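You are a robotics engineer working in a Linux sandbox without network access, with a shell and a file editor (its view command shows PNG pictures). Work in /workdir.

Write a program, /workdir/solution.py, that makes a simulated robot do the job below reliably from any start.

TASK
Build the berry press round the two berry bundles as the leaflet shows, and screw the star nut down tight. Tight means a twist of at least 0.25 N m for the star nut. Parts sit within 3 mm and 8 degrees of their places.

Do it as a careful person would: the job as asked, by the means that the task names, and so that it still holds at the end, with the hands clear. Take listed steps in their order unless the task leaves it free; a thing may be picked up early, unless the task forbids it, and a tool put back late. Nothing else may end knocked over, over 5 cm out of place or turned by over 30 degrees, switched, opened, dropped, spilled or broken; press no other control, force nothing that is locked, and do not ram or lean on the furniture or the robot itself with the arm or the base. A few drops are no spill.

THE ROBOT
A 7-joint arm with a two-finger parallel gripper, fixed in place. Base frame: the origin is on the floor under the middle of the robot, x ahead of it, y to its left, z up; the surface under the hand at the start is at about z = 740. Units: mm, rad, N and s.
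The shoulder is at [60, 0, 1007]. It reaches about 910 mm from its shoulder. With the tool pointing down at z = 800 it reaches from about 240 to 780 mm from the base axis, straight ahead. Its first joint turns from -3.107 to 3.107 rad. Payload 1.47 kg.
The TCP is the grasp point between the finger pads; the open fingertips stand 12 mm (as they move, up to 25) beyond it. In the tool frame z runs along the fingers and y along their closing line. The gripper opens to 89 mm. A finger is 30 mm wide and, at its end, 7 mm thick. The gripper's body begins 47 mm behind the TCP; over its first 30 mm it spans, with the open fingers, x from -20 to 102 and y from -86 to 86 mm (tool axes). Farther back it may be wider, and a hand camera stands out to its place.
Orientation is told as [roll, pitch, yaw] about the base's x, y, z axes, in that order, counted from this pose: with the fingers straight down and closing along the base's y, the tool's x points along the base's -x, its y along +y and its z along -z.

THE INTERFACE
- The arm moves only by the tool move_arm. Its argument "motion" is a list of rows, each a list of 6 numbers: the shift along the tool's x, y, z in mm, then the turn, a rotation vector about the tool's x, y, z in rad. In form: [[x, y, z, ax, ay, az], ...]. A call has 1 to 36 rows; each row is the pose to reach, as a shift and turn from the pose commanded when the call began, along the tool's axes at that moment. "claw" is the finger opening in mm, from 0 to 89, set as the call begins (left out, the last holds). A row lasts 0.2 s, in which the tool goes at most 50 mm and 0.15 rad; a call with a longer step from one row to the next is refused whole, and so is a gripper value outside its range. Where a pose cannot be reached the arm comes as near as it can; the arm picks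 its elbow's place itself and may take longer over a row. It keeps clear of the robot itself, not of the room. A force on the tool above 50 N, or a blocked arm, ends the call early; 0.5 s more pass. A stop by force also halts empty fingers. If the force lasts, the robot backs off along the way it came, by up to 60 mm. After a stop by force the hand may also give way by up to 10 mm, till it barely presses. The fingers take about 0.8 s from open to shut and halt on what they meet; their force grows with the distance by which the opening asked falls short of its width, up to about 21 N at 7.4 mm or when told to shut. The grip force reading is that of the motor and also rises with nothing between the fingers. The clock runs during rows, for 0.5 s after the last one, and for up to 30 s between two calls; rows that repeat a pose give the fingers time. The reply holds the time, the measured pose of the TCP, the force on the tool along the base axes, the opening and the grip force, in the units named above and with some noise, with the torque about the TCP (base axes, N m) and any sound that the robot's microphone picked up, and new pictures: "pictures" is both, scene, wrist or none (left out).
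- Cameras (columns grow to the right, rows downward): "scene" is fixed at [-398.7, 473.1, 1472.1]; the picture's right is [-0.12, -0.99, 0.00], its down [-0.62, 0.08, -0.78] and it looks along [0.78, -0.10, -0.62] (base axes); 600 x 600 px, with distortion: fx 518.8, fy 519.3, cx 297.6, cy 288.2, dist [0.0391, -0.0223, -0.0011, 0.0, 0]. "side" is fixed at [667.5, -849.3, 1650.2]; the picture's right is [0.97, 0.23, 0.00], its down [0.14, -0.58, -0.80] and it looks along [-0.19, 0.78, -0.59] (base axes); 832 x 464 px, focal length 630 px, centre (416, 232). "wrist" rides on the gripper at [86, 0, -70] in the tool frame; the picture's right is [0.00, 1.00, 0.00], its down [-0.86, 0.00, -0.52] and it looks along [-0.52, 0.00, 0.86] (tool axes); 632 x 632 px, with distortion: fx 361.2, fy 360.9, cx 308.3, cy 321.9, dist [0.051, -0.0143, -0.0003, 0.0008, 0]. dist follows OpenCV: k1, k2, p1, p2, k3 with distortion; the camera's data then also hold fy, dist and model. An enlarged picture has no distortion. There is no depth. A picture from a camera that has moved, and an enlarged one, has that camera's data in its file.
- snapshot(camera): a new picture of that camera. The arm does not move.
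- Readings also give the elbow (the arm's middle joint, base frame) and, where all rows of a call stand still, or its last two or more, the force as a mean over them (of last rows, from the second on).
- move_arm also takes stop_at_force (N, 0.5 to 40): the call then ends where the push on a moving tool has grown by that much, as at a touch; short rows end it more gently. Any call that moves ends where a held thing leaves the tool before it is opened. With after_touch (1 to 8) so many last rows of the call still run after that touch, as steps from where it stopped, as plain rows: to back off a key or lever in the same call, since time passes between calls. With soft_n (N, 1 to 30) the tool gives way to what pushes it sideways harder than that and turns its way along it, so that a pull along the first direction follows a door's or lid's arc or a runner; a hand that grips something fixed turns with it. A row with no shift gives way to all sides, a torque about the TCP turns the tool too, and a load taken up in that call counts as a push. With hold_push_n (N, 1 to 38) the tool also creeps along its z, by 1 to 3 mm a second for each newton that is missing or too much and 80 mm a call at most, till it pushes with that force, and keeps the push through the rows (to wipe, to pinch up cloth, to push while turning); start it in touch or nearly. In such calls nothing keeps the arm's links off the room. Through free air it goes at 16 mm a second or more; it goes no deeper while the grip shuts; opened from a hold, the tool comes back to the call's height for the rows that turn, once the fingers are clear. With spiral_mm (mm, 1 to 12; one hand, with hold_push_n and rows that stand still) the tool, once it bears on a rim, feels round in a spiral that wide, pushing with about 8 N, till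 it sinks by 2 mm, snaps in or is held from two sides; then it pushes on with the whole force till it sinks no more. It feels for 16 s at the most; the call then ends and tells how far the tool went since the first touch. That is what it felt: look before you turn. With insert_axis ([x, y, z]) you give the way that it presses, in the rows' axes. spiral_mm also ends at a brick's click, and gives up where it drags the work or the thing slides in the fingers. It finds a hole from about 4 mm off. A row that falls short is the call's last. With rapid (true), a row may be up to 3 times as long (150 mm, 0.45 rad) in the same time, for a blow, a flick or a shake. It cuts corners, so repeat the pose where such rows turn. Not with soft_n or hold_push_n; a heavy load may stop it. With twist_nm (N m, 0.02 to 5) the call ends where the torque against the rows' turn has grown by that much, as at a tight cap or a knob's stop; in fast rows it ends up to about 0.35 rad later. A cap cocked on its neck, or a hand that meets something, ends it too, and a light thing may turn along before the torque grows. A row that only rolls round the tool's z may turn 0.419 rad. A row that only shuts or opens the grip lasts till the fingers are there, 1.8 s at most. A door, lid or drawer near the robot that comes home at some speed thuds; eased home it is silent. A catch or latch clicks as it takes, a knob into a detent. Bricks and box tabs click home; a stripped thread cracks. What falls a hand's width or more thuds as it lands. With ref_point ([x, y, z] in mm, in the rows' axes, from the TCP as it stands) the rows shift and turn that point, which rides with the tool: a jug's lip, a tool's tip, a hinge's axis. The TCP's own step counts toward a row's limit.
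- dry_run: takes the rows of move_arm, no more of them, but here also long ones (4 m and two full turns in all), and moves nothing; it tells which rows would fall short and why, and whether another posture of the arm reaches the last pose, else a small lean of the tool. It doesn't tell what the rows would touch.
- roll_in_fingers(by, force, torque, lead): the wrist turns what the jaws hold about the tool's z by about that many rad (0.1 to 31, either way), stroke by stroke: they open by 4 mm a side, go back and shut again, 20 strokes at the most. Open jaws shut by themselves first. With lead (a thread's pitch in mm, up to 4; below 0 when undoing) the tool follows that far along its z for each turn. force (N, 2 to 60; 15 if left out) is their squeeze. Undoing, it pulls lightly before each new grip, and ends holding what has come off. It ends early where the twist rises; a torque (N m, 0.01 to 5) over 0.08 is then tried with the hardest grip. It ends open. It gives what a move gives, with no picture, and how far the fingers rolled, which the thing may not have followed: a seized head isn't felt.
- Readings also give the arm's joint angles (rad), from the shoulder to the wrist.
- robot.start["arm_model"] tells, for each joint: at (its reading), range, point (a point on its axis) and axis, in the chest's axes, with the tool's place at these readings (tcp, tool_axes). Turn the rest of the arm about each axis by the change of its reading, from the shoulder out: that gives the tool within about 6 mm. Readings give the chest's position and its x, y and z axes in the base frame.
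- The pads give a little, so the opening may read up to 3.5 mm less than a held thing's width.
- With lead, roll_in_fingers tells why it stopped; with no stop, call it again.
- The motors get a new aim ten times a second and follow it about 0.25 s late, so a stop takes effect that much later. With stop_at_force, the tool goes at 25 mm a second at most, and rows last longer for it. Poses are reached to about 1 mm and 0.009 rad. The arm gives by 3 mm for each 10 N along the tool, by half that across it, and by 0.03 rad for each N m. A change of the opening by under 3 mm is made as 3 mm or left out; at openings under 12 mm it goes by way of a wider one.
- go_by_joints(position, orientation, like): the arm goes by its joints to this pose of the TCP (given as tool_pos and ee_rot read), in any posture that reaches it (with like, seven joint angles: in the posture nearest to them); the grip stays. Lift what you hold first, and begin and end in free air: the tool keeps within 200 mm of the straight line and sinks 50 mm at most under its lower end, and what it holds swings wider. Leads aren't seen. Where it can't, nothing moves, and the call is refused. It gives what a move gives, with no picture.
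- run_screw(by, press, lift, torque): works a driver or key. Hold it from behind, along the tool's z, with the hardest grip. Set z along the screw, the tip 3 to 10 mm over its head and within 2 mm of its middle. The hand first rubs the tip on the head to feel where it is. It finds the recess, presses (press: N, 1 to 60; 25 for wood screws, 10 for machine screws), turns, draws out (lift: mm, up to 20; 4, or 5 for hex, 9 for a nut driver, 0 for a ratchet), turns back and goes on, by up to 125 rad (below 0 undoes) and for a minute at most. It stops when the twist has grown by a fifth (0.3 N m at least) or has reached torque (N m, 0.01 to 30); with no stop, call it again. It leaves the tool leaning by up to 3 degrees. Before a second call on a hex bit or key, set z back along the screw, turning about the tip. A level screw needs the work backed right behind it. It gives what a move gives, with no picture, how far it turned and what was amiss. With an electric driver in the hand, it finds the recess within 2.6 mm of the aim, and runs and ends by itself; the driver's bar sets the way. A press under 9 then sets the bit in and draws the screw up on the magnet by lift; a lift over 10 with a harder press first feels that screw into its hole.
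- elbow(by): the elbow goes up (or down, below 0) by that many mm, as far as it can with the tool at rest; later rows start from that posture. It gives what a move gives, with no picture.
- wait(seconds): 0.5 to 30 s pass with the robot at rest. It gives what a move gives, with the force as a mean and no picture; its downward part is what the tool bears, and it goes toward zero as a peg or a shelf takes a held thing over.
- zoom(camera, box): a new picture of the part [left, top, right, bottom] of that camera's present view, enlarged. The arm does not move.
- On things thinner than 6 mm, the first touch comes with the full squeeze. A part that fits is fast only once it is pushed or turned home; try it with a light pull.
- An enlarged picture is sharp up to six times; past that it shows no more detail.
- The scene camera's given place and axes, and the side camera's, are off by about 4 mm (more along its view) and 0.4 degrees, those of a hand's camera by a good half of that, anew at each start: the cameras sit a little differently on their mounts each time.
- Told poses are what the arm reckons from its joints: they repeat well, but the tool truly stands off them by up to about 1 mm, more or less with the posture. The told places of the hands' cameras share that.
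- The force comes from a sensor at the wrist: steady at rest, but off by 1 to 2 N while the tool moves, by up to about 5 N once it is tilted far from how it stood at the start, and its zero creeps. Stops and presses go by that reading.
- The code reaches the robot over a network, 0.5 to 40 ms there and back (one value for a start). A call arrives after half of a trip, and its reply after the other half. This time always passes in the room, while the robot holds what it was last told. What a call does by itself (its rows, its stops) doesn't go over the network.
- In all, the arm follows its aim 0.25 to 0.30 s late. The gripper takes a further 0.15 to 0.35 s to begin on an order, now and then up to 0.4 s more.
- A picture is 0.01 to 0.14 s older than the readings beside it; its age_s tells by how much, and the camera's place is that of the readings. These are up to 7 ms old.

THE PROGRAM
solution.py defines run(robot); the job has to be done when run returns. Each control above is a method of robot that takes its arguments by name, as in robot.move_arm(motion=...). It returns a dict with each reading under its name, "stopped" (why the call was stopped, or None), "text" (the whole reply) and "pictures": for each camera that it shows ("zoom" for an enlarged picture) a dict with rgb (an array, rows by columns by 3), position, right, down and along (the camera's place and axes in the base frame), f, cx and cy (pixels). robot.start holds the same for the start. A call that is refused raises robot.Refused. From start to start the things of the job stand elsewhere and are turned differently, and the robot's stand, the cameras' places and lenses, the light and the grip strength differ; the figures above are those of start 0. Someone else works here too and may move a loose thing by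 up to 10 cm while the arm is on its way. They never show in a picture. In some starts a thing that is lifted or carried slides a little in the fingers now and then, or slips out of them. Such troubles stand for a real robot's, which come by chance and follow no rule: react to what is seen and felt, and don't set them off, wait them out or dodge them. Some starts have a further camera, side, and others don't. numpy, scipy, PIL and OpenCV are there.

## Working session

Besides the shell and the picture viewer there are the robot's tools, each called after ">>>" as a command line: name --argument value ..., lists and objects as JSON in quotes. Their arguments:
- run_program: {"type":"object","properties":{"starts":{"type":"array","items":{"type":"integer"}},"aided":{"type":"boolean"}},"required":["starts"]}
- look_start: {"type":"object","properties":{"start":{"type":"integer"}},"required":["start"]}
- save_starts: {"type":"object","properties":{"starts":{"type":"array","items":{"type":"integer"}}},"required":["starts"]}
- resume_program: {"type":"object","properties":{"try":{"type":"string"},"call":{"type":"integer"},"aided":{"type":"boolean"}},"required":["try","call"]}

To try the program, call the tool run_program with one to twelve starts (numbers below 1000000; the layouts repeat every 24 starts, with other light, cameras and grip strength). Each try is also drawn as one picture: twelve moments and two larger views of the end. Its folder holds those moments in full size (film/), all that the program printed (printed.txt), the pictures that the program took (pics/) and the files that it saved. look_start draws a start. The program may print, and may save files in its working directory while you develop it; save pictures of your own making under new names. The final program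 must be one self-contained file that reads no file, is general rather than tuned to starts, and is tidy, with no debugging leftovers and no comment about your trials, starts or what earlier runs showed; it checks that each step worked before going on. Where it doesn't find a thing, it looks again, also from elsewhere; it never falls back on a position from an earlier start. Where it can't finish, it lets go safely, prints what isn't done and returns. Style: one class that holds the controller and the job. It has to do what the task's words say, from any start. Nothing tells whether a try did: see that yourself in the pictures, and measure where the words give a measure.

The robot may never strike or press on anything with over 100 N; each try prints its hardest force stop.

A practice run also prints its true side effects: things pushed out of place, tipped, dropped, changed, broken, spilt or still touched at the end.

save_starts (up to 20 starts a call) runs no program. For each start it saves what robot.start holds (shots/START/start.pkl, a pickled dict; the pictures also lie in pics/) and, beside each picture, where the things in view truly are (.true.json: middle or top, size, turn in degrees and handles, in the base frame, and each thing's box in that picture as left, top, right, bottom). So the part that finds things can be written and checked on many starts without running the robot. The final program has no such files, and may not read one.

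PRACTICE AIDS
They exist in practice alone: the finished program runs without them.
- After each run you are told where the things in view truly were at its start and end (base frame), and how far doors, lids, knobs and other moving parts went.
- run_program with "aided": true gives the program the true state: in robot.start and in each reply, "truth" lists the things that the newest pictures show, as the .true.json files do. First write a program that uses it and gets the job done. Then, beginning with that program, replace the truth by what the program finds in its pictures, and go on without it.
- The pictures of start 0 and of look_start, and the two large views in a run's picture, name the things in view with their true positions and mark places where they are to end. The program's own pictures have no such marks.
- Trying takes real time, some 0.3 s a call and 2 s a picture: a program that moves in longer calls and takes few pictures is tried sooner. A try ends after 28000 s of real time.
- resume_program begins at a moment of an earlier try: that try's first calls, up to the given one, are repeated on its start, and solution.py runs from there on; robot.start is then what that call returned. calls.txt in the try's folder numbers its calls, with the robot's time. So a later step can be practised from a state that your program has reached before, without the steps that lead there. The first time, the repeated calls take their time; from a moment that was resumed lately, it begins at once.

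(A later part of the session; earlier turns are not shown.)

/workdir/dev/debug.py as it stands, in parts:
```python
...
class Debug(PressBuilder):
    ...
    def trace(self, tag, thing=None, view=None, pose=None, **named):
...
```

>>> run_program --starts '[0,1,2,3,4,5,6,7,8,9,10,11]' --aided true

```text
start 0: the program ran to its end; ended at 996 s after 413 calls; force stops 0; side effects: none; picture: runs/014_start0/film.png
truly, at the start (base frame, mm): berry bundle middle [391.0, 761.0, 776.0], turned 166.0 degrees; berry bundle middle [95.0, 619.0, 776.0], turned -177.0 degrees; oak stave middle [129.0, 537.0, 798.0], turned -61.0 degrees; oak stave middle [151.0, 499.0, 798.0], turned -61.0 degrees; oak stave middle [172.0, 460.0, 798.0], turned -61.0 degrees; oak stave middle [193.0, 421.0, 798.0], turned -61.0 degrees; oak stave middle [214.0, 383.0, 798.0], turned -61.0 degrees; oak stave middle [491.0, 196.0, 798.0], turned -49.0 degrees; oak stave middle [519.0, 162.0, 798.0], turned -49.0 degrees; oak stave middle [548.0, 129.0, 798.0], turned -49.0 degrees; oak stave middle [577.0, 96.0, 798.0], turned -49.0 degrees; oak stave middle [606.0, 63.0, 798.0], turned -49.0 degrees; black hoop middle [412.0, 558.0, 747.0], turned -41.0 degrees; rimmed top hoop middle [734.0, 162.0, 748.0], turned 175.0 degrees; pressing plate middle [710.0, -74.0, 760.0], turned 98.0 degrees; pressing block middle [372.0, 250.0, 751.0], turned 55.0 degrees
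truly, at the end (base frame, mm): berry bundle middle [462.0, 359.0, 798.0], turned -45.0 degrees; berry bundle middle [429.0, 392.0, 798.0], turned 134.0 degrees; oak stave middle [496.0, 367.0, 812.0], turned 171.0 degrees; oak stave middle [454.0, 325.0, 812.0], turned -81.0 degrees; oak stave middle [395.0, 382.0, 812.0], turned -9.0 degrees; oak stave middle [437.0, 425.0, 812.0], turned -81.0 degrees; oak stave middle [469.0, 421.0, 812.0], turned -117.0 degrees; oak stave middle [410.0, 411.0, 812.0], turned -45.0 degrees; oak stave middle [399.0, 351.0, 812.0], turned 27.0 degrees; oak stave middle [422.0, 328.0, 812.0], turned 63.0 degrees; oak stave middle [483.0, 338.0, 812.0], turned -45.0 degrees; oak stave middle [492.0, 398.0, 812.0], turned 27.0 degrees; black hoop middle [446.0, 375.0, 787.0], turned -45.0 degrees; rimmed top hoop middle [447.0, 373.0, 857.0], turned 135.0 degrees; pressing plate middle [445.0, 375.0, 854.0], turned 156.0 degrees; pressing block middle [446.0, 374.0, 885.0], turned 135.0 degrees
DONE

start 1: the program ran to its end; ended at 536 s after 273 calls; force stops 0; side effects: berry crown is still touched; picture: runs/014_start1/film.png
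truly, at the start (base frame, mm): berry bundle middle [351.0, 388.0, 776.0], turned -70.0 degrees; berry bundle middle [133.0, 670.0, 776.0], turned -39.0 degrees; oak stave middle [161.0, 546.0, 798.0], turned -30.0 degrees; oak stave middle [199.0, 524.0, 798.0], turned -30.0 degrees; oak stave middle [237.0, 502.0, 798.0], turned -30.0 degrees; oak stave middle [276.0, 480.0, 798.0], turned -30.0 degrees; oak stave middle [314.0, 458.0, 798.0], turned -30.0 degrees; oak stave middle [565.0, 110.0, 798.0], turned -52.0 degrees; oak stave middle [592.0, 75.0, 798.0], turned -52.0 degrees; oak stave middle [619.0, 40.0, 798.0], turned -52.0 degrees; oak stave middle [646.0, 5.0, 798.0], turned -52.0 degrees; oak stave middle [672.0, -30.0, 798.0], turned -52.0 degrees; black hoop middle [344.0, 708.0, 747.0], turned -63.0 degrees; rimmed top hoop middle [704.0, 268.0, 748.0], turned 103.0 degrees; pressing plate middle [835.0, 111.0, 760.0], turned -65.0 degrees; pressing block middle [385.0, 263.0, 751.0], turned -131.0 degrees
truly, at the end (base frame, mm): berry bundle middle [500.0, 392.0, 798.0], turned 135.0 degrees; berry bundle middle [534.0, 358.0, 798.0], turned -44.0 degrees; oak stave middle [525.0, 324.0, 812.0], turned -81.0 degrees; oak stave middle [493.0, 328.0, 812.0], turned -117.0 degrees; oak stave middle [465.0, 383.0, 812.0], turned -8.0 degrees; oak stave middle [479.0, 411.0, 812.0], turned -45.0 degrees; oak stave middle [508.0, 423.0, 812.0], turned -81.0 degrees; oak stave middle [539.0, 418.0, 812.0], turned -117.0 degrees; oak stave middle [470.0, 351.0, 812.0], turned 27.0 degrees; oak stave middle [553.0, 338.0, 812.0], turned -45.0 degrees; oak stave middle [564.0, 367.0, 812.0], turned -9.0 degrees; oak stave middle [561.0, 397.0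, 812.0], turned 27.0 degrees; black hoop middle [515.0, 373.0, 787.0], turned -57.0 degrees; rimmed top hoop middle [575.0, 315.0, 876.0], turned -54.0 degrees; pressing plate middle [835.0, 111.0, 760.0], turned -65.0 degrees; pressing block middle [385.0, 263.0, 751.0], turned -131.0 degrees
FAILED RuntimeError('the top hoop is not in its place')

start 2: the program ran to its end; ended at 674 s after 344 calls; force stops 0; side effects: none; picture: runs/014_start2/film.png
truly, at the start (base frame, mm): berry bundle middle [408.0, 277.0, 776.0], turned -170.0 degrees; berry bundle middle [335.0, 370.0, 776.0], turned 57.0 degrees; oak stave middle [152.0, 540.0, 798.0], turned -54.0 degrees; oak stave middle [178.0, 504.0, 798.0], turned -54.0 degrees; oak stave middle [204.0, 469.0, 798.0], turned -54.0 degrees; oak stave middle [230.0, 433.0, 798.0], turned -54.0 degrees; oak stave middle [256.0, 397.0, 798.0], turned -54.0 degrees; oak stave middle [563.0, 121.0, 798.0], turned -71.0 degrees; oak stave middle [577.0, 80.0, 798.0], turned -71.0 degrees; oak stave middle [592.0, 38.0, 798.0], turned -71.0 degrees; oak stave middle [606.0, -3.0, 798.0], turned -71.0 degrees; oak stave middle [620.0, -45.0, 798.0], turned -71.0 degrees; black hoop middle [431.0, 477.0, 747.0], turned 35.0 degrees; rimmed top hoop middle [736.0, 214.0, 748.0], turned 43.0 degrees; pressing plate middle [868.0, 128.0, 760.0], turned 79.0 degrees; pressing block middle [464.0, 170.0, 751.0], turned 95.0 degrees
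truly, at the end (base frame, mm): berry bundle middle [499.0, 321.0, 798.0], turned 135.0 degrees; berry bundle middle [533.0, 287.0, 798.0], turned -45.0 degrees; oak stave middle [564.0, 297.0, 812.0], turned 171.0 degrees; oak stave middle [465.0, 312.0, 812.0], turned -10.0 degrees; oak stave middle [480.0, 340.0, 812.0], turned -45.0 degrees; oak stave middle [509.0, 352.0, 812.0], turned -81.0 degrees; oak stave middle [539.0, 347.0, 812.0], turned -117.0 degrees; oak stave middle [470.0, 280.0, 812.0], turned 27.0 degrees; oak stave middle [493.0, 258.0, 812.0], turned 63.0 degrees; oak stave middle [524.0, 253.0, 812.0], turned -81.0 degrees; oak stave middle [553.0, 267.0, 812.0], turned -45.0 degrees; oak stave middle [559.0, 327.0, 812.0], turned 27.0 degrees; black hoop middle [517.0, 303.0, 787.0], turned -64.0 degrees; rimmed top hoop middle [584.0, 434.0, 766.0], turned -77.0 degrees; pressing plate middle [868.0, 128.0, 760.0], turned 79.0 degrees; pressing block middle [464.0, 170.0, 751.0], turned 95.0 degrees
FAILED RuntimeError('the top hoop is not in its place')

start 3: the program ran to its end; ended at 613 s after 328 calls; force stops 0; side effects: berry crown is still touched; picture: runs/014_start3/film.png
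truly, at the start (base frame, mm): berry bundle middle [185.0, 579.0, 776.0], turned -123.0 degrees; berry bundle middle [523.0, 421.0, 776.0], turned 62.0 degrees; oak stave middle [232.0, 364.0, 798.0], turned -43.0 degrees; oak stave middle [264.0, 334.0, 798.0], turned -43.0 degrees; oak stave middle [296.0, 304.0, 798.0], turned -43.0 degrees; oak stave middle [329.0, 274.0, 798.0], turned -43.0 degrees; oak stave middle [361.0, 244.0, 798.0], turned -43.0 degrees; oak stave middle [578.0, 102.0, 798.0], turned -45.0 degrees; oak stave middle [609.0, 71.0, 798.0], turned -45.0 degrees; oak stave middle [640.0, 39.0, 798.0], turned -45.0 degrees; oak stave middle [671.0, 8.0, 798.0], turned -45.0 degrees; oak stave middle [701.0, -23.0, 798.0], turned -45.0 degrees; black hoop middle [358.0, 503.0, 747.0], turned -25.0 degrees; rimmed top hoop middle [707.0, 200.0, 748.0], turned -118.0 degrees; pressing plate middle [849.0, 125.0, 760.0], turned 50.0 degrees; pressing block middle [164.0, 485.0, 751.0], turned -150.0 degrees
truly, at the end (base frame, mm): berry bundle middle [500.0, 320.0, 798.0], turned 134.0 degrees; berry bundle middle [533.0, 288.0, 798.0], turned -45.0 degrees; oak stave middle [469.0, 280.0, 812.0], turned -153.0 degrees; oak stave middle [465.0, 312.0, 812.0], turned -9.0 degrees; oak stave middle [508.0, 356.0, 812.0], turned -81.0 degrees; oak stave middle [540.0, 350.0, 812.0], turned -117.0 degrees; oak stave middle [479.0, 341.0, 812.0], turned -45.0 degrees; oak stave middle [493.0, 258.0, 812.0], turned 63.0 degrees; oak stave middle [525.0, 253.0, 812.0], turned 99.0 degrees; oak stave middle [553.0, 267.0, 812.0], turned -45.0 degrees; oak stave middle [568.0, 296.0, 812.0], turned -8.0 degrees; oak stave middle [562.0, 327.0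, 812.0], turned 27.0 degrees; black hoop middle [515.0, 304.0, 787.0], turned -55.0 degrees; rimmed top hoop middle [488.0, 606.0, 759.0], turned -179.0 degrees; pressing plate middle [849.0, 125.0, 760.0], turned 50.0 degrees; pressing block middle [164.0, 485.0, 751.0], turned -150.0 degrees
FAILED RuntimeError('the top hoop is not in its place')

start 4: the program ran to its end; ended at 83 s after 50 calls; force stops 0; side effects: berry bundle is still touched; picture: runs/014_start4/film.png
truly, at the start (base frame, mm): berry bundle middle [122.0, 731.0, 776.0], turned 65.0 degrees; berry bundle middle [95.0, 450.0, 776.0], turned -148.0 degrees; oak stave middle [160.0, 483.0, 798.0], turned -37.0 degrees; oak stave middle [195.0, 457.0, 798.0], turned -37.0 degrees; oak stave middle [231.0, 431.0, 798.0], turned -37.0 degrees; oak stave middle [266.0, 405.0, 798.0], turned -37.0 degrees; oak stave middle [302.0, 379.0, 798.0], turned -37.0 degrees; oak stave middle [472.0, 132.0, 798.0], turned -40.0 degrees; oak stave middle [506.0, 104.0, 798.0], turned -40.0 degrees; oak stave middle [540.0, 76.0, 798.0], turned -40.0 degrees; oak stave middle [574.0, 48.0, 798.0], turned -40.0 degrees; oak stave middle [608.0, 20.0, 798.0], turned -40.0 degrees; black hoop middle [283.0, 614.0, 747.0], turned 72.0 degrees; rimmed top hoop middle [635.0, 235.0, 748.0], turned 62.0 degrees; pressing plate middle [776.0, 69.0, 760.0], turned 167.0 degrees; pressing block middle [183.0, 342.0, 751.0], turned -169.0 degrees
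truly, at the end (base frame, mm): berry bundle middle [122.0, 731.0, 776.0], turned 65.0 degrees; berry bundle middle [40.0, 505.0, 849.0], turned 104.0 degrees; oak stave middle [160.0, 483.0, 798.0], turned -37.0 degrees; oak stave middle [195.0, 457.0, 798.0], turned -37.0 degrees; oak stave middle [231.0, 431.0, 798.0], turned -37.0 degrees; oak stave middle [266.0, 405.0, 798.0], turned -37.0 degrees; oak stave middle [302.0, 379.0, 798.0], turned -37.0 degrees; oak stave middle [472.0, 132.0, 798.0], turned -40.0 degrees; oak stave middle [506.0, 104.0, 798.0], turned -40.0 degrees; oak stave middle [540.0, 76.0, 798.0], turned -40.0 degrees; oak stave middle [574.0, 48.0, 798.0], turned -40.0 degrees; oak stave middle [608.0, 20.0, 798.0], turned -40.0 degrees; black hoop middle [283.0, 614.0, 747.0], turned 72.0 degrees; rimmed top hoop middle [635.0, 235.0, 748.0], turned 62.0 degrees; pressing plate middle [776.0, 69.0, 760.0], turned 167.0 degrees; pressing block middle [183.0, 342.0, 751.0], turned -169.0 degrees
FAILED RuntimeError('the bundle is not in its place')

start 5: the program ran to its end; ended at 990 s after 432 calls; force stops 0; side effects: none; picture: runs/014_start5/film.png
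truly, at the start (base frame, mm): berry bundle middle [574.0, 412.0, 776.0], turned 115.0 degrees; berry bundle middle [204.0, 505.0, 776.0], turned 178.0 degrees; oak stave middle [309.0, 413.0, 798.0], turned -39.0 degrees; oak stave middle [343.0, 385.0, 798.0], turned -39.0 degrees; oak stave middle [377.0, 357.0, 798.0], turned -39.0 degrees; oak stave middle [412.0, 330.0, 798.0], turned -39.0 degrees; oak stave middle [446.0, 302.0, 798.0], turned -39.0 degrees; oak stave middle [742.0, 33.0, 798.0], turned -65.0 degrees; oak stave middle [761.0, -7.0, 798.0], turned -65.0 degrees; oak stave middle [780.0, -47.0, 798.0], turned -65.0 degrees; oak stave middle [798.0, -87.0, 798.0], turned -65.0 degrees; oak stave middle [817.0, -126.0, 798.0], turned -65.0 degrees; black hoop middle [385.0, 622.0, 747.0], turned -129.0 degrees; rimmed top hoop middle [885.0, 97.0, 748.0], turned 54.0 degrees; pressing plate middle [718.0, 157.0, 760.0], turned 138.0 degrees; pressing block middle [536.0, 356.0, 751.0], turned 136.0 degrees
truly, at the end (base frame, mm): berry bundle middle [639.0, 252.0, 798.0], turned -46.0 degrees; berry bundle middle [605.0, 285.0, 798.0], turned 135.0 degrees; oak stave middle [586.0, 305.0, 812.0], turned 135.0 degrees; oak stave middle [646.0, 315.0, 812.0], turned -117.0 degrees; oak stave middle [614.0, 320.0, 812.0], turned 99.0 degrees; oak stave middle [571.0, 276.0, 812.0], turned -9.0 degrees; oak stave middle [576.0, 245.0, 812.0], turned 27.0 degrees; oak stave middle [598.0, 222.0, 812.0], turned -117.0 degrees; oak stave middle [631.0, 218.0, 812.0], turned -80.0 degrees; oak stave middle [659.0, 232.0, 812.0], turned -44.0 degrees; oak stave middle [674.0, 261.0, 812.0], turned -10.0 degrees; oak stave middle [669.0, 292.0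, 812.0], turned 28.0 degrees; black hoop middle [622.0, 268.0, 787.0], turned 135.0 degrees; rimmed top hoop middle [622.0, 269.0, 857.0], turned 136.0 degrees; pressing plate middle [623.0, 269.0, 854.0], turned 169.0 degrees; pressing block middle [622.0, 269.0, 885.0], turned 133.0 degrees
DONE

start 6: the program ran to its end; ended at 565 s after 290 calls; force stops 1, the hardest at 50 N; side effects: berry crown is still touched; picture: runs/014_start6/film.png
truly, at the start (base frame, mm): berry bundle middle [495.0, 646.0, 776.0], turned -18.0 degrees; berry bundle middle [256.0, 610.0, 776.0], turned -73.0 degrees; oak stave middle [207.0, 521.0, 798.0], turned -63.0 degrees; oak stave middle [227.0, 482.0, 798.0], turned -63.0 degrees; oak stave middle [248.0, 443.0, 798.0], turned -63.0 degrees; oak stave middle [268.0, 404.0, 798.0], turned -63.0 degrees; oak stave middle [288.0, 365.0, 798.0], turned -63.0 degrees; oak stave middle [610.0, 0.0, 798.0], turned -50.0 degrees; oak stave middle [638.0, -34.0, 798.0], turned -50.0 degrees; oak stave middle [666.0, -67.0, 798.0], turned -50.0 degrees; oak stave middle [694.0, -101.0, 798.0], turned -50.0 degrees; oak stave middle [722.0, -135.0, 798.0], turned -50.0 degrees; black hoop middle [476.0, 454.0, 747.0], turned -55.0 degrees; rimmed top hoop middle [688.0, 192.0, 748.0], turned -138.0 degrees; pressing plate middle [762.0, 51.0, 760.0], turned -73.0 degrees; pressing block middle [390.0, 234.0, 751.0], turned -172.0 degrees
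truly, at the end (base frame, mm): berry bundle middle [570.0, 252.0, 798.0], turned -45.0 degrees; berry bundle middle [536.0, 285.0, 798.0], turned 137.0 degrees; oak stave middle [502.0, 244.0, 812.0], turned -153.0 degrees; oak stave middle [497.0, 278.0, 812.0], turned 171.0 degrees; oak stave middle [513.0, 308.0, 812.0], turned -45.0 degrees; oak stave middle [543.0, 323.0, 812.0], turned -81.0 degrees; oak stave middle [576.0, 318.0, 812.0], turned -117.0 degrees; oak stave middle [529.0, 222.0, 812.0], turned 63.0 degrees; oak stave middle [559.0, 220.0, 812.0], turned -81.0 degrees; oak stave middle [586.0, 234.0, 812.0], turned -45.0 degrees; oak stave middle [601.0, 261.0, 812.0], turned -9.0 degrees; oak stave middle [598.0, 292.0, 812.0], turned 27.0 degrees; black hoop middle [550.0, 270.0, 787.0], turned -46.0 degrees; rimmed top hoop middle [442.0, 553.0, 826.0], turned -29.0 degrees; pressing plate middle [762.0, 51.0, 760.0], turned -73.0 degrees; pressing block middle [390.0, 234.0, 751.0], turned -172.0 degrees
FAILED RuntimeError('the top hoop is not in its place')

start 7: the program ran to its end; ended at 824 s after 451 calls; force stops 1, the hardest at 50 N; side effects: berry crown is still touched; picture: runs/014_start7/film.png
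truly, at the start (base frame, mm): berry bundle middle [183.0, 357.0, 776.0], turned -4.0 degrees; berry bundle middle [558.0, 474.0, 776.0], turned 67.0 degrees; oak stave middle [131.0, 536.0, 798.0], turned -36.0 degrees; oak stave middle [167.0, 511.0, 798.0], turned -36.0 degrees; oak stave middle [203.0, 485.0, 798.0], turned -36.0 degrees; oak stave middle [238.0, 459.0, 798.0], turned -36.0 degrees; oak stave middle [274.0, 434.0, 798.0], turned -36.0 degrees; oak stave middle [433.0, 135.0, 798.0], turned -27.0 degrees; oak stave middle [473.0, 115.0, 798.0], turned -27.0 degrees; oak stave middle [512.0, 95.0, 798.0], turned -27.0 degrees; oak stave middle [551.0, 75.0, 798.0], turned -27.0 degrees; oak stave middle [590.0, 55.0, 798.0], turned -27.0 degrees; black hoop middle [426.0, 564.0, 747.0], turned 143.0 degrees; rimmed top hoop middle [639.0, 251.0, 748.0], turned -7.0 degrees; pressing plate middle [715.0, 14.0, 760.0], turned -107.0 degrees; pressing block middle [113.0, 441.0, 751.0], turned -67.0 degrees
truly, at the end (base frame, mm): berry bundle middle [463.0, 356.0, 798.0], turned 135.0 degrees; berry bundle middle [498.0, 321.0, 798.0], turned -42.0 degrees; oak stave middle [527.0, 363.0, 812.0], turned -153.0 degrees; oak stave middle [518.0, 303.0, 812.0], turned 135.0 degrees; oak stave middle [489.0, 288.0, 812.0], turned 99.0 degrees; oak stave middle [435.0, 316.0, 812.0], turned 27.0 degrees; oak stave middle [430.0, 348.0, 812.0], turned -8.0 degrees; oak stave middle [506.0, 389.0, 812.0], turned 63.0 degrees; oak stave middle [473.0, 388.0, 812.0], turned -81.0 degrees; oak stave middle [444.0, 376.0, 812.0], turned -45.0 degrees; oak stave middle [457.0, 293.0, 812.0], turned 63.0 degrees; oak stave middle [532.0, 331.0, 812.0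], turned -9.0 degrees; black hoop middle [481.0, 340.0, 787.0], turned 118.0 degrees; rimmed top hoop middle [714.0, 363.0, 779.0], turned -8.0 degrees; pressing plate middle [715.0, 14.0, 760.0], turned -107.0 degrees; pressing block middle [113.0, 441.0, 751.0], turned -67.0 degrees
FAILED RuntimeError('the top hoop is not in its place')

start 8: the program ran to its end; ended at 551 s after 298 calls; force stops 0; side effects: berry crown is still touched; picture: runs/014_start8/film.png
truly, at the start (base frame, mm): berry bundle middle [171.0, 344.0, 776.0], turned 59.0 degrees; berry bundle middle [113.0, 598.0, 776.0], turned -39.0 degrees; oak stave middle [172.0, 463.0, 798.0], turned -48.0 degrees; oak stave middle [201.0, 430.0, 798.0], turned -48.0 degrees; oak stave middle [230.0, 397.0, 798.0], turned -48.0 degrees; oak stave middle [260.0, 365.0, 798.0], turned -48.0 degrees; oak stave middle [289.0, 332.0, 798.0], turned -48.0 degrees; oak stave middle [525.0, 60.0, 798.0], turned -45.0 degrees; oak stave middle [557.0, 29.0, 798.0], turned -45.0 degrees; oak stave middle [588.0, -3.0, 798.0], turned -45.0 degrees; oak stave middle [619.0, -34.0, 798.0], turned -45.0 degrees; oak stave middle [650.0, -65.0, 798.0], turned -45.0 degrees; black hoop middle [428.0, 426.0, 747.0], turned -167.0 degrees; rimmed top hoop middle [730.0, 195.0, 748.0], turned 45.0 degrees; pressing plate middle [862.0, 110.0, 760.0], turned -68.0 degrees; pressing block middle [347.0, 273.0, 751.0], turned -178.0 degrees
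truly, at the end (base frame, mm): berry bundle middle [499.0, 320.0, 798.0], turned 134.0 degrees; berry bundle middle [532.0, 287.0, 798.0], turned -42.0 degrees; oak stave middle [493.0, 258.0, 812.0], turned 63.0 degrees; oak stave middle [465.0, 312.0, 812.0], turned -9.0 degrees; oak stave middle [479.0, 340.0, 812.0], turned -45.0 degrees; oak stave middle [508.0, 355.0, 812.0], turned -81.0 degrees; oak stave middle [540.0, 350.0, 812.0], turned -117.0 degrees; oak stave middle [470.0, 280.0, 812.0], turned 27.0 degrees; oak stave middle [524.0, 256.0, 812.0], turned 99.0 degrees; oak stave middle [553.0, 267.0, 812.0], turned -46.0 degrees; oak stave middle [567.0, 296.0, 812.0], turned -9.0 degrees; oak stave middle [563.0, 327.0, 812.0], turned 27.0 degrees; black hoop middle [516.0, 304.0, 787.0], turned 133.0 degrees; rimmed top hoop middle [452.0, 624.0, 778.0], turned -2.0 degrees; pressing plate middle [862.0, 110.0, 760.0], turned -68.0 degrees; pressing block middle [347.0, 273.0, 751.0], turned -178.0 degrees
FAILED RuntimeError('the top hoop is not in its place')

start 9: the program ran to its end; ended at 698 s after 350 calls; force stops 0; side effects: none; picture: runs/014_start9/film.png
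truly, at the start (base frame, mm): berry bundle middle [284.0, 240.0, 776.0], turned -113.0 degrees; berry bundle middle [134.0, 454.0, 776.0], turned -77.0 degrees; oak stave middle [230.0, 430.0, 798.0], turned -51.0 degrees; oak stave middle [258.0, 396.0, 798.0], turned -51.0 degrees; oak stave middle [286.0, 362.0, 798.0], turned -51.0 degrees; oak stave middle [314.0, 328.0, 798.0], turned -51.0 degrees; oak stave middle [342.0, 294.0, 798.0], turned -51.0 degrees; oak stave middle [606.0, 42.0, 798.0], turned -43.0 degrees; oak stave middle [638.0, 12.0, 798.0], turned -43.0 degrees; oak stave middle [670.0, -18.0, 798.0], turned -43.0 degrees; oak stave middle [703.0, -48.0, 798.0], turned -43.0 degrees; oak stave middle [735.0, -78.0, 798.0], turned -43.0 degrees; black hoop middle [491.0, 461.0, 747.0], turned 38.0 degrees; rimmed top hoop middle [744.0, 111.0, 748.0], turned 36.0 degrees; pressing plate middle [836.0, -35.0, 760.0], turned -79.0 degrees; pressing block middle [465.0, 151.0, 751.0], turned -11.0 degrees
truly, at the end (base frame, mm): berry bundle middle [535.0, 286.0, 798.0], turned 135.0 degrees; berry bundle middle [569.0, 251.0, 798.0], turned -45.0 degrees; oak stave middle [505.0, 245.0, 812.0], turned -153.0 degrees; oak stave middle [500.0, 277.0, 812.0], turned -9.0 degrees; oak stave middle [514.0, 305.0, 812.0], turned -44.0 degrees; oak stave middle [544.0, 320.0, 812.0], turned -81.0 degrees; oak stave middle [576.0, 315.0, 812.0], turned -117.0 degrees; oak stave middle [528.0, 222.0, 812.0], turned 63.0 degrees; oak stave middle [560.0, 217.0, 812.0], turned 100.0 degrees; oak stave middle [588.0, 232.0, 812.0], turned -45.0 degrees; oak stave middle [603.0, 261.0, 812.0], turned -7.0 degrees; oak stave middle [598.0, 292.0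, 812.0], turned 27.0 degrees; black hoop middle [553.0, 268.0, 787.0], turned -45.0 degrees; rimmed top hoop middle [683.0, 69.0, 764.0], turned 31.0 degrees; pressing plate middle [836.0, -35.0, 760.0], turned -79.0 degrees; pressing block middle [465.0, 151.0, 751.0], turned -11.0 degrees
FAILED RuntimeError('the top hoop is not in its place')

start 10: the program ran to its end; ended at 911 s after 374 calls; force stops 0; side effects: none; picture: runs/014_start10/film.png
truly, at the start (base frame, mm): berry bundle middle [235.0, 316.0, 776.0], turned -25.0 degrees; berry bundle middle [267.0, 625.0, 776.0], turned -160.0 degrees; oak stave middle [186.0, 499.0, 798.0], turned -49.0 degrees; oak stave middle [215.0, 465.0, 798.0], turned -49.0 degrees; oak stave middle [244.0, 432.0, 798.0], turned -49.0 degrees; oak stave middle [273.0, 399.0, 798.0], turned -49.0 degrees; oak stave middle [302.0, 366.0, 798.0], turned -49.0 degrees; oak stave middle [599.0, 44.0, 798.0], turned -45.0 degrees; oak stave middle [630.0, 13.0, 798.0], turned -45.0 degrees; oak stave middle [661.0, -18.0, 798.0], turned -45.0 degrees; oak stave middle [692.0, -49.0, 798.0], turned -45.0 degrees; oak stave middle [723.0, -80.0, 798.0], turned -45.0 degrees; black hoop middle [429.0, 541.0, 747.0], turned -68.0 degrees; rimmed top hoop middle [753.0, 104.0, 748.0], turned -92.0 degrees; pressing plate middle [885.0, -134.0, 760.0], turned -173.0 degrees; pressing block middle [347.0, 280.0, 751.0], turned -101.0 degrees
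truly, at the end (base frame, mm): berry bundle middle [534.0, 286.0, 798.0], turned 134.0 degrees; berry bundle middle [568.0, 252.0, 798.0], turned -46.0 degrees; oak stave middle [506.0, 245.0, 812.0], turned -153.0 degrees; oak stave middle [500.0, 276.0, 812.0], turned -9.0 degrees; oak stave middle [515.0, 305.0, 812.0], turned -45.0 degrees; oak stave middle [544.0, 320.0, 812.0], turned -81.0 degrees; oak stave middle [575.0, 315.0, 812.0], turned -117.0 degrees; oak stave middle [529.0, 222.0, 812.0], turned 63.0 degrees; oak stave middle [560.0, 218.0, 812.0], turned 99.0 degrees; oak stave middle [588.0, 232.0, 812.0], turned -45.0 degrees; oak stave middle [603.0, 260.0, 812.0], turned -9.0 degrees; oak stave middle [598.0, 292.0, 812.0], turned 27.0 degrees; black hoop middle [552.0, 269.0, 787.0], turned -44.0 degrees; rimmed top hoop middle [551.0, 271.0, 857.0], turned -45.0 degrees; pressing plate middle [552.0, 269.0, 854.0], turned -116.0 degrees; pressing block middle [551.0, 269.0, 885.0], turned -45.0 degrees
DONE

start 11: the program ran to its end; ended at 808 s after 415 calls; force stops 0; side effects: none; picture: runs/014_start11/film.png
truly, at the start (base frame, mm): berry bundle middle [253.0, 343.0, 776.0], turned -143.0 degrees; berry bundle middle [226.0, 494.0, 776.0], turned -120.0 degrees; oak stave middle [319.0, 374.0, 798.0], turned -47.0 degrees; oak stave middle [349.0, 342.0, 798.0], turned -47.0 degrees; oak stave middle [378.0, 310.0, 798.0], turned -47.0 degrees; oak stave middle [408.0, 277.0, 798.0], turned -47.0 degrees; oak stave middle [438.0, 245.0, 798.0], turned -47.0 degrees; oak stave middle [662.0, 6.0, 798.0], turned -45.0 degrees; oak stave middle [693.0, -25.0, 798.0], turned -45.0 degrees; oak stave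 middle [724.0, -56.0, 798.0], turned -45.0 degrees; oak stave middle [756.0, -87.0, 798.0], turned -45.0 degrees; oak stave middle [787.0, -118.0, 798.0], turned -45.0 degrees; black hoop middle [487.0, 543.0, 747.0], turned 53.0 degrees; rimmed top hoop middle [732.0, 92.0, 748.0], turned 136.0 degrees; pressing plate middle [870.0, -17.0, 760.0], turned 160.0 degrees; pressing block middle [528.0, 4.0, 751.0], turned -52.0 degrees
truly, at the end (base frame, mm): berry bundle middle [607.0, 215.0, 798.0], turned 134.0 degrees; berry bundle middle [639.0, 181.0, 798.0], turned -45.0 degrees; oak stave middle [576.0, 175.0, 812.0], turned -153.0 degrees; oak stave middle [585.0, 234.0, 812.0], turned -45.0 degrees; oak stave middle [646.0, 244.0, 812.0], turned -117.0 degrees; oak stave middle [614.0, 249.0, 812.0], turned 99.0 degrees; oak stave middle [571.0, 206.0, 812.0], turned -8.0 degrees; oak stave middle [599.0, 152.0, 812.0], turned -117.0 degrees; oak stave middle [630.0, 146.0, 812.0], turned -82.0 degrees; oak stave middle [659.0, 161.0, 812.0], turned -45.0 degrees; oak stave middle [674.0, 190.0, 812.0], turned -9.0 degrees; oak stave middle [669.0, 222.0, 812.0], turned 28.0 degrees; black hoop middle [623.0, 199.0, 787.0], turned 135.0 degrees; rimmed top hoop middle [726.0, 89.0, 748.0], turned 132.0 degrees; pressing plate middle [870.0, -17.0, 760.0], turned 160.0 degrees; pressing block middle [528.0, 4.0, 751.0], turned -52.0 degrees
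FAILED RuntimeError('the top hoop is not in its place')
```

```bash
cd /workdir
for s in 1 2 8; do echo "--- $s"; sed -n '/== .* black hoop/,$p' runs/014_start$s/trace.txt | grep -v '^ *\(File\|return\|\^\|~\|try\|Trace\|b.build\|self\|raise\)' | grep -v ' base base' | cut -c1-175 | head -22; done
```

```text
--- 1
== #233 black hoop cpu 141
#233 t467 plan black hoop plan=[<84 0 31 y-0 t0> 16 base 0.50 0.90]
#237 t479 measure black hoop score=0.46 quality=0.85 <343 708 739 y-63 t0> | err [-0.53 0.51 -0.65] yaw -0 tilt 0
#240 t483 between black hoop quality=0.76 off=[-0.0 -0.1 -0.1 | 0.1 0.1 -0.0] | err [-0.54 0.40 -0.76] yaw -0 tilt 0
#241 t484 gripped black hoop width=16 opening=15.90 force=27.80
#245 t489 held black hoop quality=[0.84 0.87] slid=[-0.5 -0.3 -0.6 | 0.4 6.9 0.1] | err [-0.11 0.39 -0.26] yaw -0 tilt 7
#248 t494 held black hoop quality=[0.78 0.75] slid=[-0.1 0.2 0.2 | -0.1 -0.2 -0.1] | err [0.57 0.25 -0.40] yaw 0 tilt 0
#249 t502 lowered black hoop left=[-0.93 -0.02 -0.90] force=[0.00 0.00 -1.20]
#252 t505 seated black hoop quality=0.88 off=[-0.5 -0.3 0.4 | 0.0 0.4 0.4] | err [-0.15 0.16 0.41] yaw 0 tilt 0
== #252 top hoop cpu 151
#252 t505 plan top hoop plan=[<84 0 31 y-0 t0> 16 base 0.50 0.70]
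#254 t512 measure top hoop score=0.35 quality=0.74 <704 269 739 y-77 t0> | err [-0.50 1.36 -0.09] yaw 0 tilt 0
#257 t516 between top hoop quality=0.71 off=[-0.6 0.7 -0.5 | -0.1 -0.0 0.3] | err [-1.12 2.08 -0.63] yaw 1 tilt 0
#258 t518 gripped top hoop width=16 opening=15.90 force=27.90
#262 t522 held top hoop quality=[0.47 0.51] slid=[1.8 0.3 -0.2 | 0.1 -3.5 0.7] | err [-57.36 39.75 76.67] yaw 50 tilt 82
  #264 STOP move_arm stopped in row 3: the force on the tool changed by as much as was asked; the commanded pose now lies on the row's line, as far along as the tool got [2.2,
#266 t527 held top hoop quality=[0.43 0.52] slid=[-1.2 0.0 11.5 | 0.3 -25.4 -0.4] | err [-51.79 42.55 91.42] yaw 31 tilt 83
  #268 STOP move_arm stopped in row 3: the force on the tool changed by as much as was asked; the commanded pose now lies on the row's line, as far along as the tool got [3.2,
#270 t531 held top hoop quality=[0.64 0.46] slid=[1.8 0.0 2.2 | 0.4 -9.7 -1.0] | err [-56.82 46.03 72.22] yaw 41 tilt 85
  #272 STOP move_arm stopped in row 6: the force on the tool changed by as much as was asked; the commanded pose now lies on the row's line, as far along as the tool got [3.2,
RuntimeError: the top hoop is not in its place

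--- 2
== #257 black hoop cpu 157
#257 t496 plan black hoop plan=[<84 0 31 y-0 t0> 16 base 0.50 0.89]
#262 t508 measure black hoop score=0.49 quality=0.82 <431 477 740 y35 t0> | err [-0.08 0.08 0.32] yaw -0 tilt 0
#265 t512 between black hoop quality=0.79 off=[0.3 -0.1 -0.3 | 0.0 -0.1 0.0] | err [0.21 -0.01 0.07] yaw -0 tilt 0
#266 t513 gripped black hoop width=16 opening=16.00 force=28.20
#270 t518 held black hoop quality=[0.85 0.88] slid=[0.1 -0.2 -0.4 | -0.1 2.2 0.1] | err [0.35 0.02 -0.18] yaw -0 tilt 2
#273 t524 held black hoop quality=[0.84 0.84] slid=[-0.5 0.2 0.0 | -0.1 0.5 -0.0] | err [0.28 0.04 -0.12] yaw 0 tilt 0
#276 t534 lowered black hoop left=[-0.81 -0.17 0.11] force=[0.10 0.10 -1.50]
#279 t537 seated black hoop quality=0.84 off=[-0.5 -0.7 -0.5 | 0.4 -0.3 0.5] | err [0.53 -0.40 -0.38] yaw 0 tilt 0
== #279 top hoop cpu 167
#279 t537 plan top hoop plan=[<82 0 31 y-0 t0> 16 base 0.50 0.92]
#281 t544 measure top hoop score=0.40 quality=0.79 <737 213 740 y-137 t0> | err [0.72 -0.77 0.83] yaw -0 tilt 0
#284 t547 between top hoop quality=0.73 off=[-0.2 -0.3 -0.0 | -0.1 0.1 0.1] | err [0.52 -1.05 0.81] yaw -0 tilt 0
#285 t549 gripped top hoop width=16 opening=16.00 force=27.70
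  #288 STOP go_by_joints the held thing left the tool; the commanded pose is now the measured one [0.4, -0.9, 1.1]
#293 t561 found top hoop score=0.58 all=[0.58 0.58 0.58 0.49] <587 437 740 y105 t0> | err [2.95 3.30 -17.50] yaw 2 tilt 164
#293 t561 plan top hoop plan=[<81 0 31 y-0 t3> 16 base 0.50 1.77]
#296 t572 measure top hoop score=-0.02 quality=0.39 <586 424 740 y101 t0> | err [2.15 -9.80 -17.81] yaw -2 tilt 164
#300 t576 found top hoop score=0.86 all=[0.86 0.86 0.86 0.85] <584 433 740 y102 t0> | err [-0.05 -0.70 -17.50] yaw -1 tilt 164
#300 t576 plan top hoop plan=[<81 0 31 y-0 t3> 16 base 0.50 1.80]
#302 t584 measure top hoop score=-0.02 quality=0.45 <587 427 740 y103 t0> | err [3.04 -6.85 -17.62] yaw 0 tilt 164
#306 t589 found top hoop score=0.88 all=[0.88 0.88 0.87 0.72] <584 433 740 y102 t0> | err [-0.05 -1.20 -17.50] yaw -1 tilt 164
--- 8
== #235 black hoop cpu 145
#235 t448 plan black hoop plan=[<84 0 31 y-0 t0> 16 base 0.50 0.84]
#240 t461 measure black hoop score=0.43 quality=0.80 <428 426 740 y-167 t0> | err [0.34 -0.19 -0.20] yaw 0 tilt 0
#243 t465 between black hoop quality=0.81 off=[0.2 0.2 -0.1 | -0.0 0.0 0.1] | err [0.58 -0.01 -0.29] yaw 0 tilt 0
#244 t466 gripped black hoop width=16 opening=16.00 force=27.70
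#249 t472 held black hoop quality=[0.84 0.85] slid=[-0.3 0.3 -0.1 | -0.3 0.7 -0.0] | err [0.29 -0.21 0.17] yaw 0 tilt 1
#252 t476 held black hoop quality=[0.85 0.86] slid=[-0.1 -0.3 0.0 | -0.0 0.4 0.0] | err [0.13 0.50 -0.31] yaw 0 tilt 0
#254 t486 lowered black hoop left=[0.23 0.41 0.66] force=[-0.20 0.40 -2.20]
#257 t488 seated black hoop quality=0.87 off=[1.0 0.3 0.7 | -0.1 0.2 -0.7] | err [0.26 0.75 0.64] yaw 0 tilt 0
== #257 top hoop cpu 154
#257 t488 plan top hoop plan=[<84 0 31 y180 t0> 16 base 0.50 0.86]
#261 t498 measure top hoop score=0.54 quality=0.77 <729 195 739 y-136 t0> | err [-0.87 0.47 -0.32] yaw -1 tilt 0
#264 t502 between top hoop quality=0.89 off=[-0.0 -0.0 0.1 | 0.8 -0.7 0.5] | err [-0.92 0.43 -0.18] yaw -0 tilt 0
#265 t503 gripped top hoop width=16 opening=16.00 force=28.20
#269 t508 held top hoop quality=[0.33 0.33] slid=[0.1 -0.1 1.6 | 0.0 1.4 0.0] | err [-61.88 40.34 77.38] yaw 74 tilt 87
  #271 STOP move_arm stopped in row 3: the force on the tool changed by as much as was asked; the commanded pose now lies on the row's line, as far along as the tool got [0.4,
#273 t512 held top hoop quality=[0.34 0.31] slid=[0.3 -0.0 -0.1 | -0.0 -0.0 0.1] | err [-62.29 41.73 77.83] yaw 77 tilt 88
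  #275 STOP move_arm stopped in row 3: the force on the tool changed by as much as was asked; the commanded pose now lies on the row's line, as far along as the tool got [0.1,
#277 t516 held top hoop quality=[0.35 0.32] slid=[0.0 -0.0 0.4 | 0.1 0.9 -0.4] | err [-59.69 44.68 78.65] yaw 75 tilt 88
  #279 STOP move_arm stopped in row 3: the force on the tool changed by as much as was asked; the commanded pose now lies on the row's line, as far along as the tool got [0.0,
#283 t526 held top hoop quality=[0.13 0.11] slid=[-0.5 -0.6 0.6 | -0.1 -0.1 0.2] | err [-155.82 -0.44 17.14] yaw 0 tilt 169
  #285 STOP move_arm stopped in row 11: the held thing left the tool; the commanded pose is now the measured one [0.2, 0.1, -0.2]
```

```bash
cd /workdir && for s in 0 5 10; do echo "--- $s"; sed -n '/== .* top hoop/,/== .* plate/p' runs/014_start$s/trace.txt | grep -E 'plan|held|lowered|seated|STOP' | cut -c1-150 | head -12; done; echo; grep -h 'held black' runs/014_start*/trace.txt | awk '{print $NF}' | tr '\n' ' '; echo; sed -n '/== .* nut/,$p' runs/014_start0/trace.txt | cut -c1-140 | tail -12; echo; tail -n +9 runs/014_start4/trace.txt | cut -c1-170 | grep -v ' base base'| head -14
```

```text
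--- 0
#281 t541 plan top hoop plan=[<82 0 31 y180 t0> 16 base 0.50 0.87]
#291 t558 held top hoop quality=[0.34 0.88] slid=[6.0 0.1 -0.1 | -0.3 -26.6 0.0] | err [0.59 1.00 -0.06] yaw 1 tilt 27
#294 t563 held top hoop quality=[0.46 0.82] slid=[1.8 -0.1 0.2 | 0.9 -10.0 0.5] | err [0.68 -0.26 -1.33] yaw 0 tilt 10
#296 t568 lowered top hoop left=[0.17 -0.50 -0.06] force=[-0.30 -0.40 -1.10]
#299 t570 seated top hoop quality=0.87 off=[0.1 -0.3 -0.7 | 0.0 -0.2 0.2] | err [0.84 0.33 -1.12] yaw 1 tilt 0
--- 5
#315 t601 plan top hoop plan=[<49 31 34 y132 t30> 13.50 None 0.00 7.62]
#327 t628 plan top hoop plan=[<22 53 34 y-32 t30> 13.50 None 0.00 7.68]
#338 t656 held top hoop quality=[0.53 0.68] slid=[-4.9 0.0 1.0 | 1.3 -0.2 1.7] | err [0.32 -0.15 -1.87] yaw 2 tilt 3
#340 t661 lowered top hoop left=[-0.73 0.12 0.21] force=[0.60 0.00 -2.50]
#342 t664 plan top hoop plan=[<82 0 31 y180 t0> 16 base 0.50 0.87]
#352 t681 held top hoop quality=[0.90 0.44] slid=[-2.1 -0.2 2.7 | -0.3 2.3 0.5] | err [1.30 -0.46 -0.15] yaw -0 tilt 0
#355 t687 held top hoop quality=[0.95 0.44] slid=[-0.1 -0.2 0.1 | 0.2 -0.0 0.2] | err [1.28 -0.49 -0.16] yaw -0 tilt 3
#357 t691 lowered top hoop left=[-0.02 0.83 0.40] force=[0.40 0.10 -1.80]
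#360 t694 seated top hoop quality=0.94 off=[-0.4 0.2 -0.3 | -0.1 1.6 -0.0] | err [0.84 0.39 -0.71] yaw -1 tilt 0
--- 10
#288 t578 plan top hoop plan=[<84 0 31 y180 t0> 16 base 0.50 0.70]
#300 t597 held top hoop quality=[0.96 0.34] slid=[-2.2 -0.1 3.0 | 0.1 2.4 0.5] | err [1.34 -0.90 0.34] yaw -1 tilt 1
#303 t601 held top hoop quality=[0.97 0.34] slid=[-0.2 -0.1 0.9 | 0.1 0.4 -0.0] | err [1.58 -1.53 0.18] yaw -0 tilt 3
#305 t606 lowered top hoop left=[0.33 0.74 0.48] force=[-0.40 -0.40 -1.20]
#308 t609 seated top hoop quality=0.93 off=[-1.4 0.9 -1.6 | 0.5 0.8 -0.2] | err [1.06 -1.35 -2.17] yaw -0 tilt 0

0 2 7 0 0 0 0 18 0 2 0 0 0 0 0 0 0 0 0 1 0 5 2 
  #404 STOP move_arm stopped in row 5: the force on the tool changed by as much as was asked; the commanded pose now lies on the row's line,
#405 t805 turned nut h=164.20 angle=4.80 moment=[-0.18 -0.32 0.06]
  #406 STOP move_arm stopped in row 11: the force on the tool changed by as much as was asked; the commanded pose now lies on the row's line
#406 t808 pulled nut rise=0.00 force=[-0.40 -0.90 -1.70]
#408 t863 rolled  by=12.57 z=189.20 stopped=None
#409 t915 rolled  by=12.57 z=186.30 stopped=None
  #410 STOP roll_in_fingers the twist at the wrist rose to the torque asked for [0.5, 0.3, -0.2]
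#410 t964 rolled  by=7.64 z=184.40 stopped=the twist at the wrist rose to the torque asked for
  #411 STOP roll_in_fingers the twist at the wrist rose to the torque asked for [0.1, 0.2, 0.0]
#411 t981 rolled  by=1.05 z=184.00 stopped=the twist at the wrist rose to the torque asked for
  #412 STOP roll_in_fingers the twist at the wrist rose to the torque asked for [0.0, 0.4, -0.1]
#412 t994 rolled  by=0.02 z=184.00 stopped=the twist at the wrist rose to the torque asked for

== #14 bundle cpu 13
#14 t23 plan bundle plan=[<-2 0 68 y-0 t16> 56 base 0.50 1.26]
#17 t39 measure bundle score=0.74 quality=0.79 <95 450 739 y-147 t0> | err [0.28 0.06 -0.89] yaw 1 tilt 0
#20 t43 between bundle quality=0.76 off=[0.9 0.5 -0.8 | -0.1 0.1 0.2] | err [1.16 0.52 -1.67] yaw 1 tilt 0
#21 t45 gripped bundle width=56 opening=55.90 force=27.50
  #22 STOP move_arm stopped in row 4: the held thing left the tool; the commanded pose is now the measured one [-0.3, 0.1, 0.3]
#29 t58 found bundle score=0.25 all=[0.24 0.24 0.23 0.25] <61 419 768 y175 t90> | err [-24.89 -7.45 -8.20] yaw -38 tilt 0
#29 t58 plan bundle plan=[<-1 4 47 y-90 t55> 30 None 0.00 7.02]
#33 t68 measure bundle score=0.11 quality=0.53 <73 417 768 y173 t90> | err [-11.29 -9.68 -8.09] yaw -40 tilt 2
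#33 t68 plan bundle plan=[<-1 4 75 y-90 t55> 30 None 0.00 7.22]
#35 t71 measure bundle score=0.23 quality=0.56 <75 421 767 y170 t90> | err [-7.57 -5.42 -8.83] yaw -43 tilt 0
#38 t75 between bundle quality=0.68 off=[0.2 0.4 0.1 | 0.0 0.2 0.3] | err [-7.39 -5.03 -8.68] yaw -43 tilt 0
#39 t76 gripped bundle width=30 opening=31.30 force=27.90
  #42 REFUSED go_by_joints it found no way there; nothing moved
```

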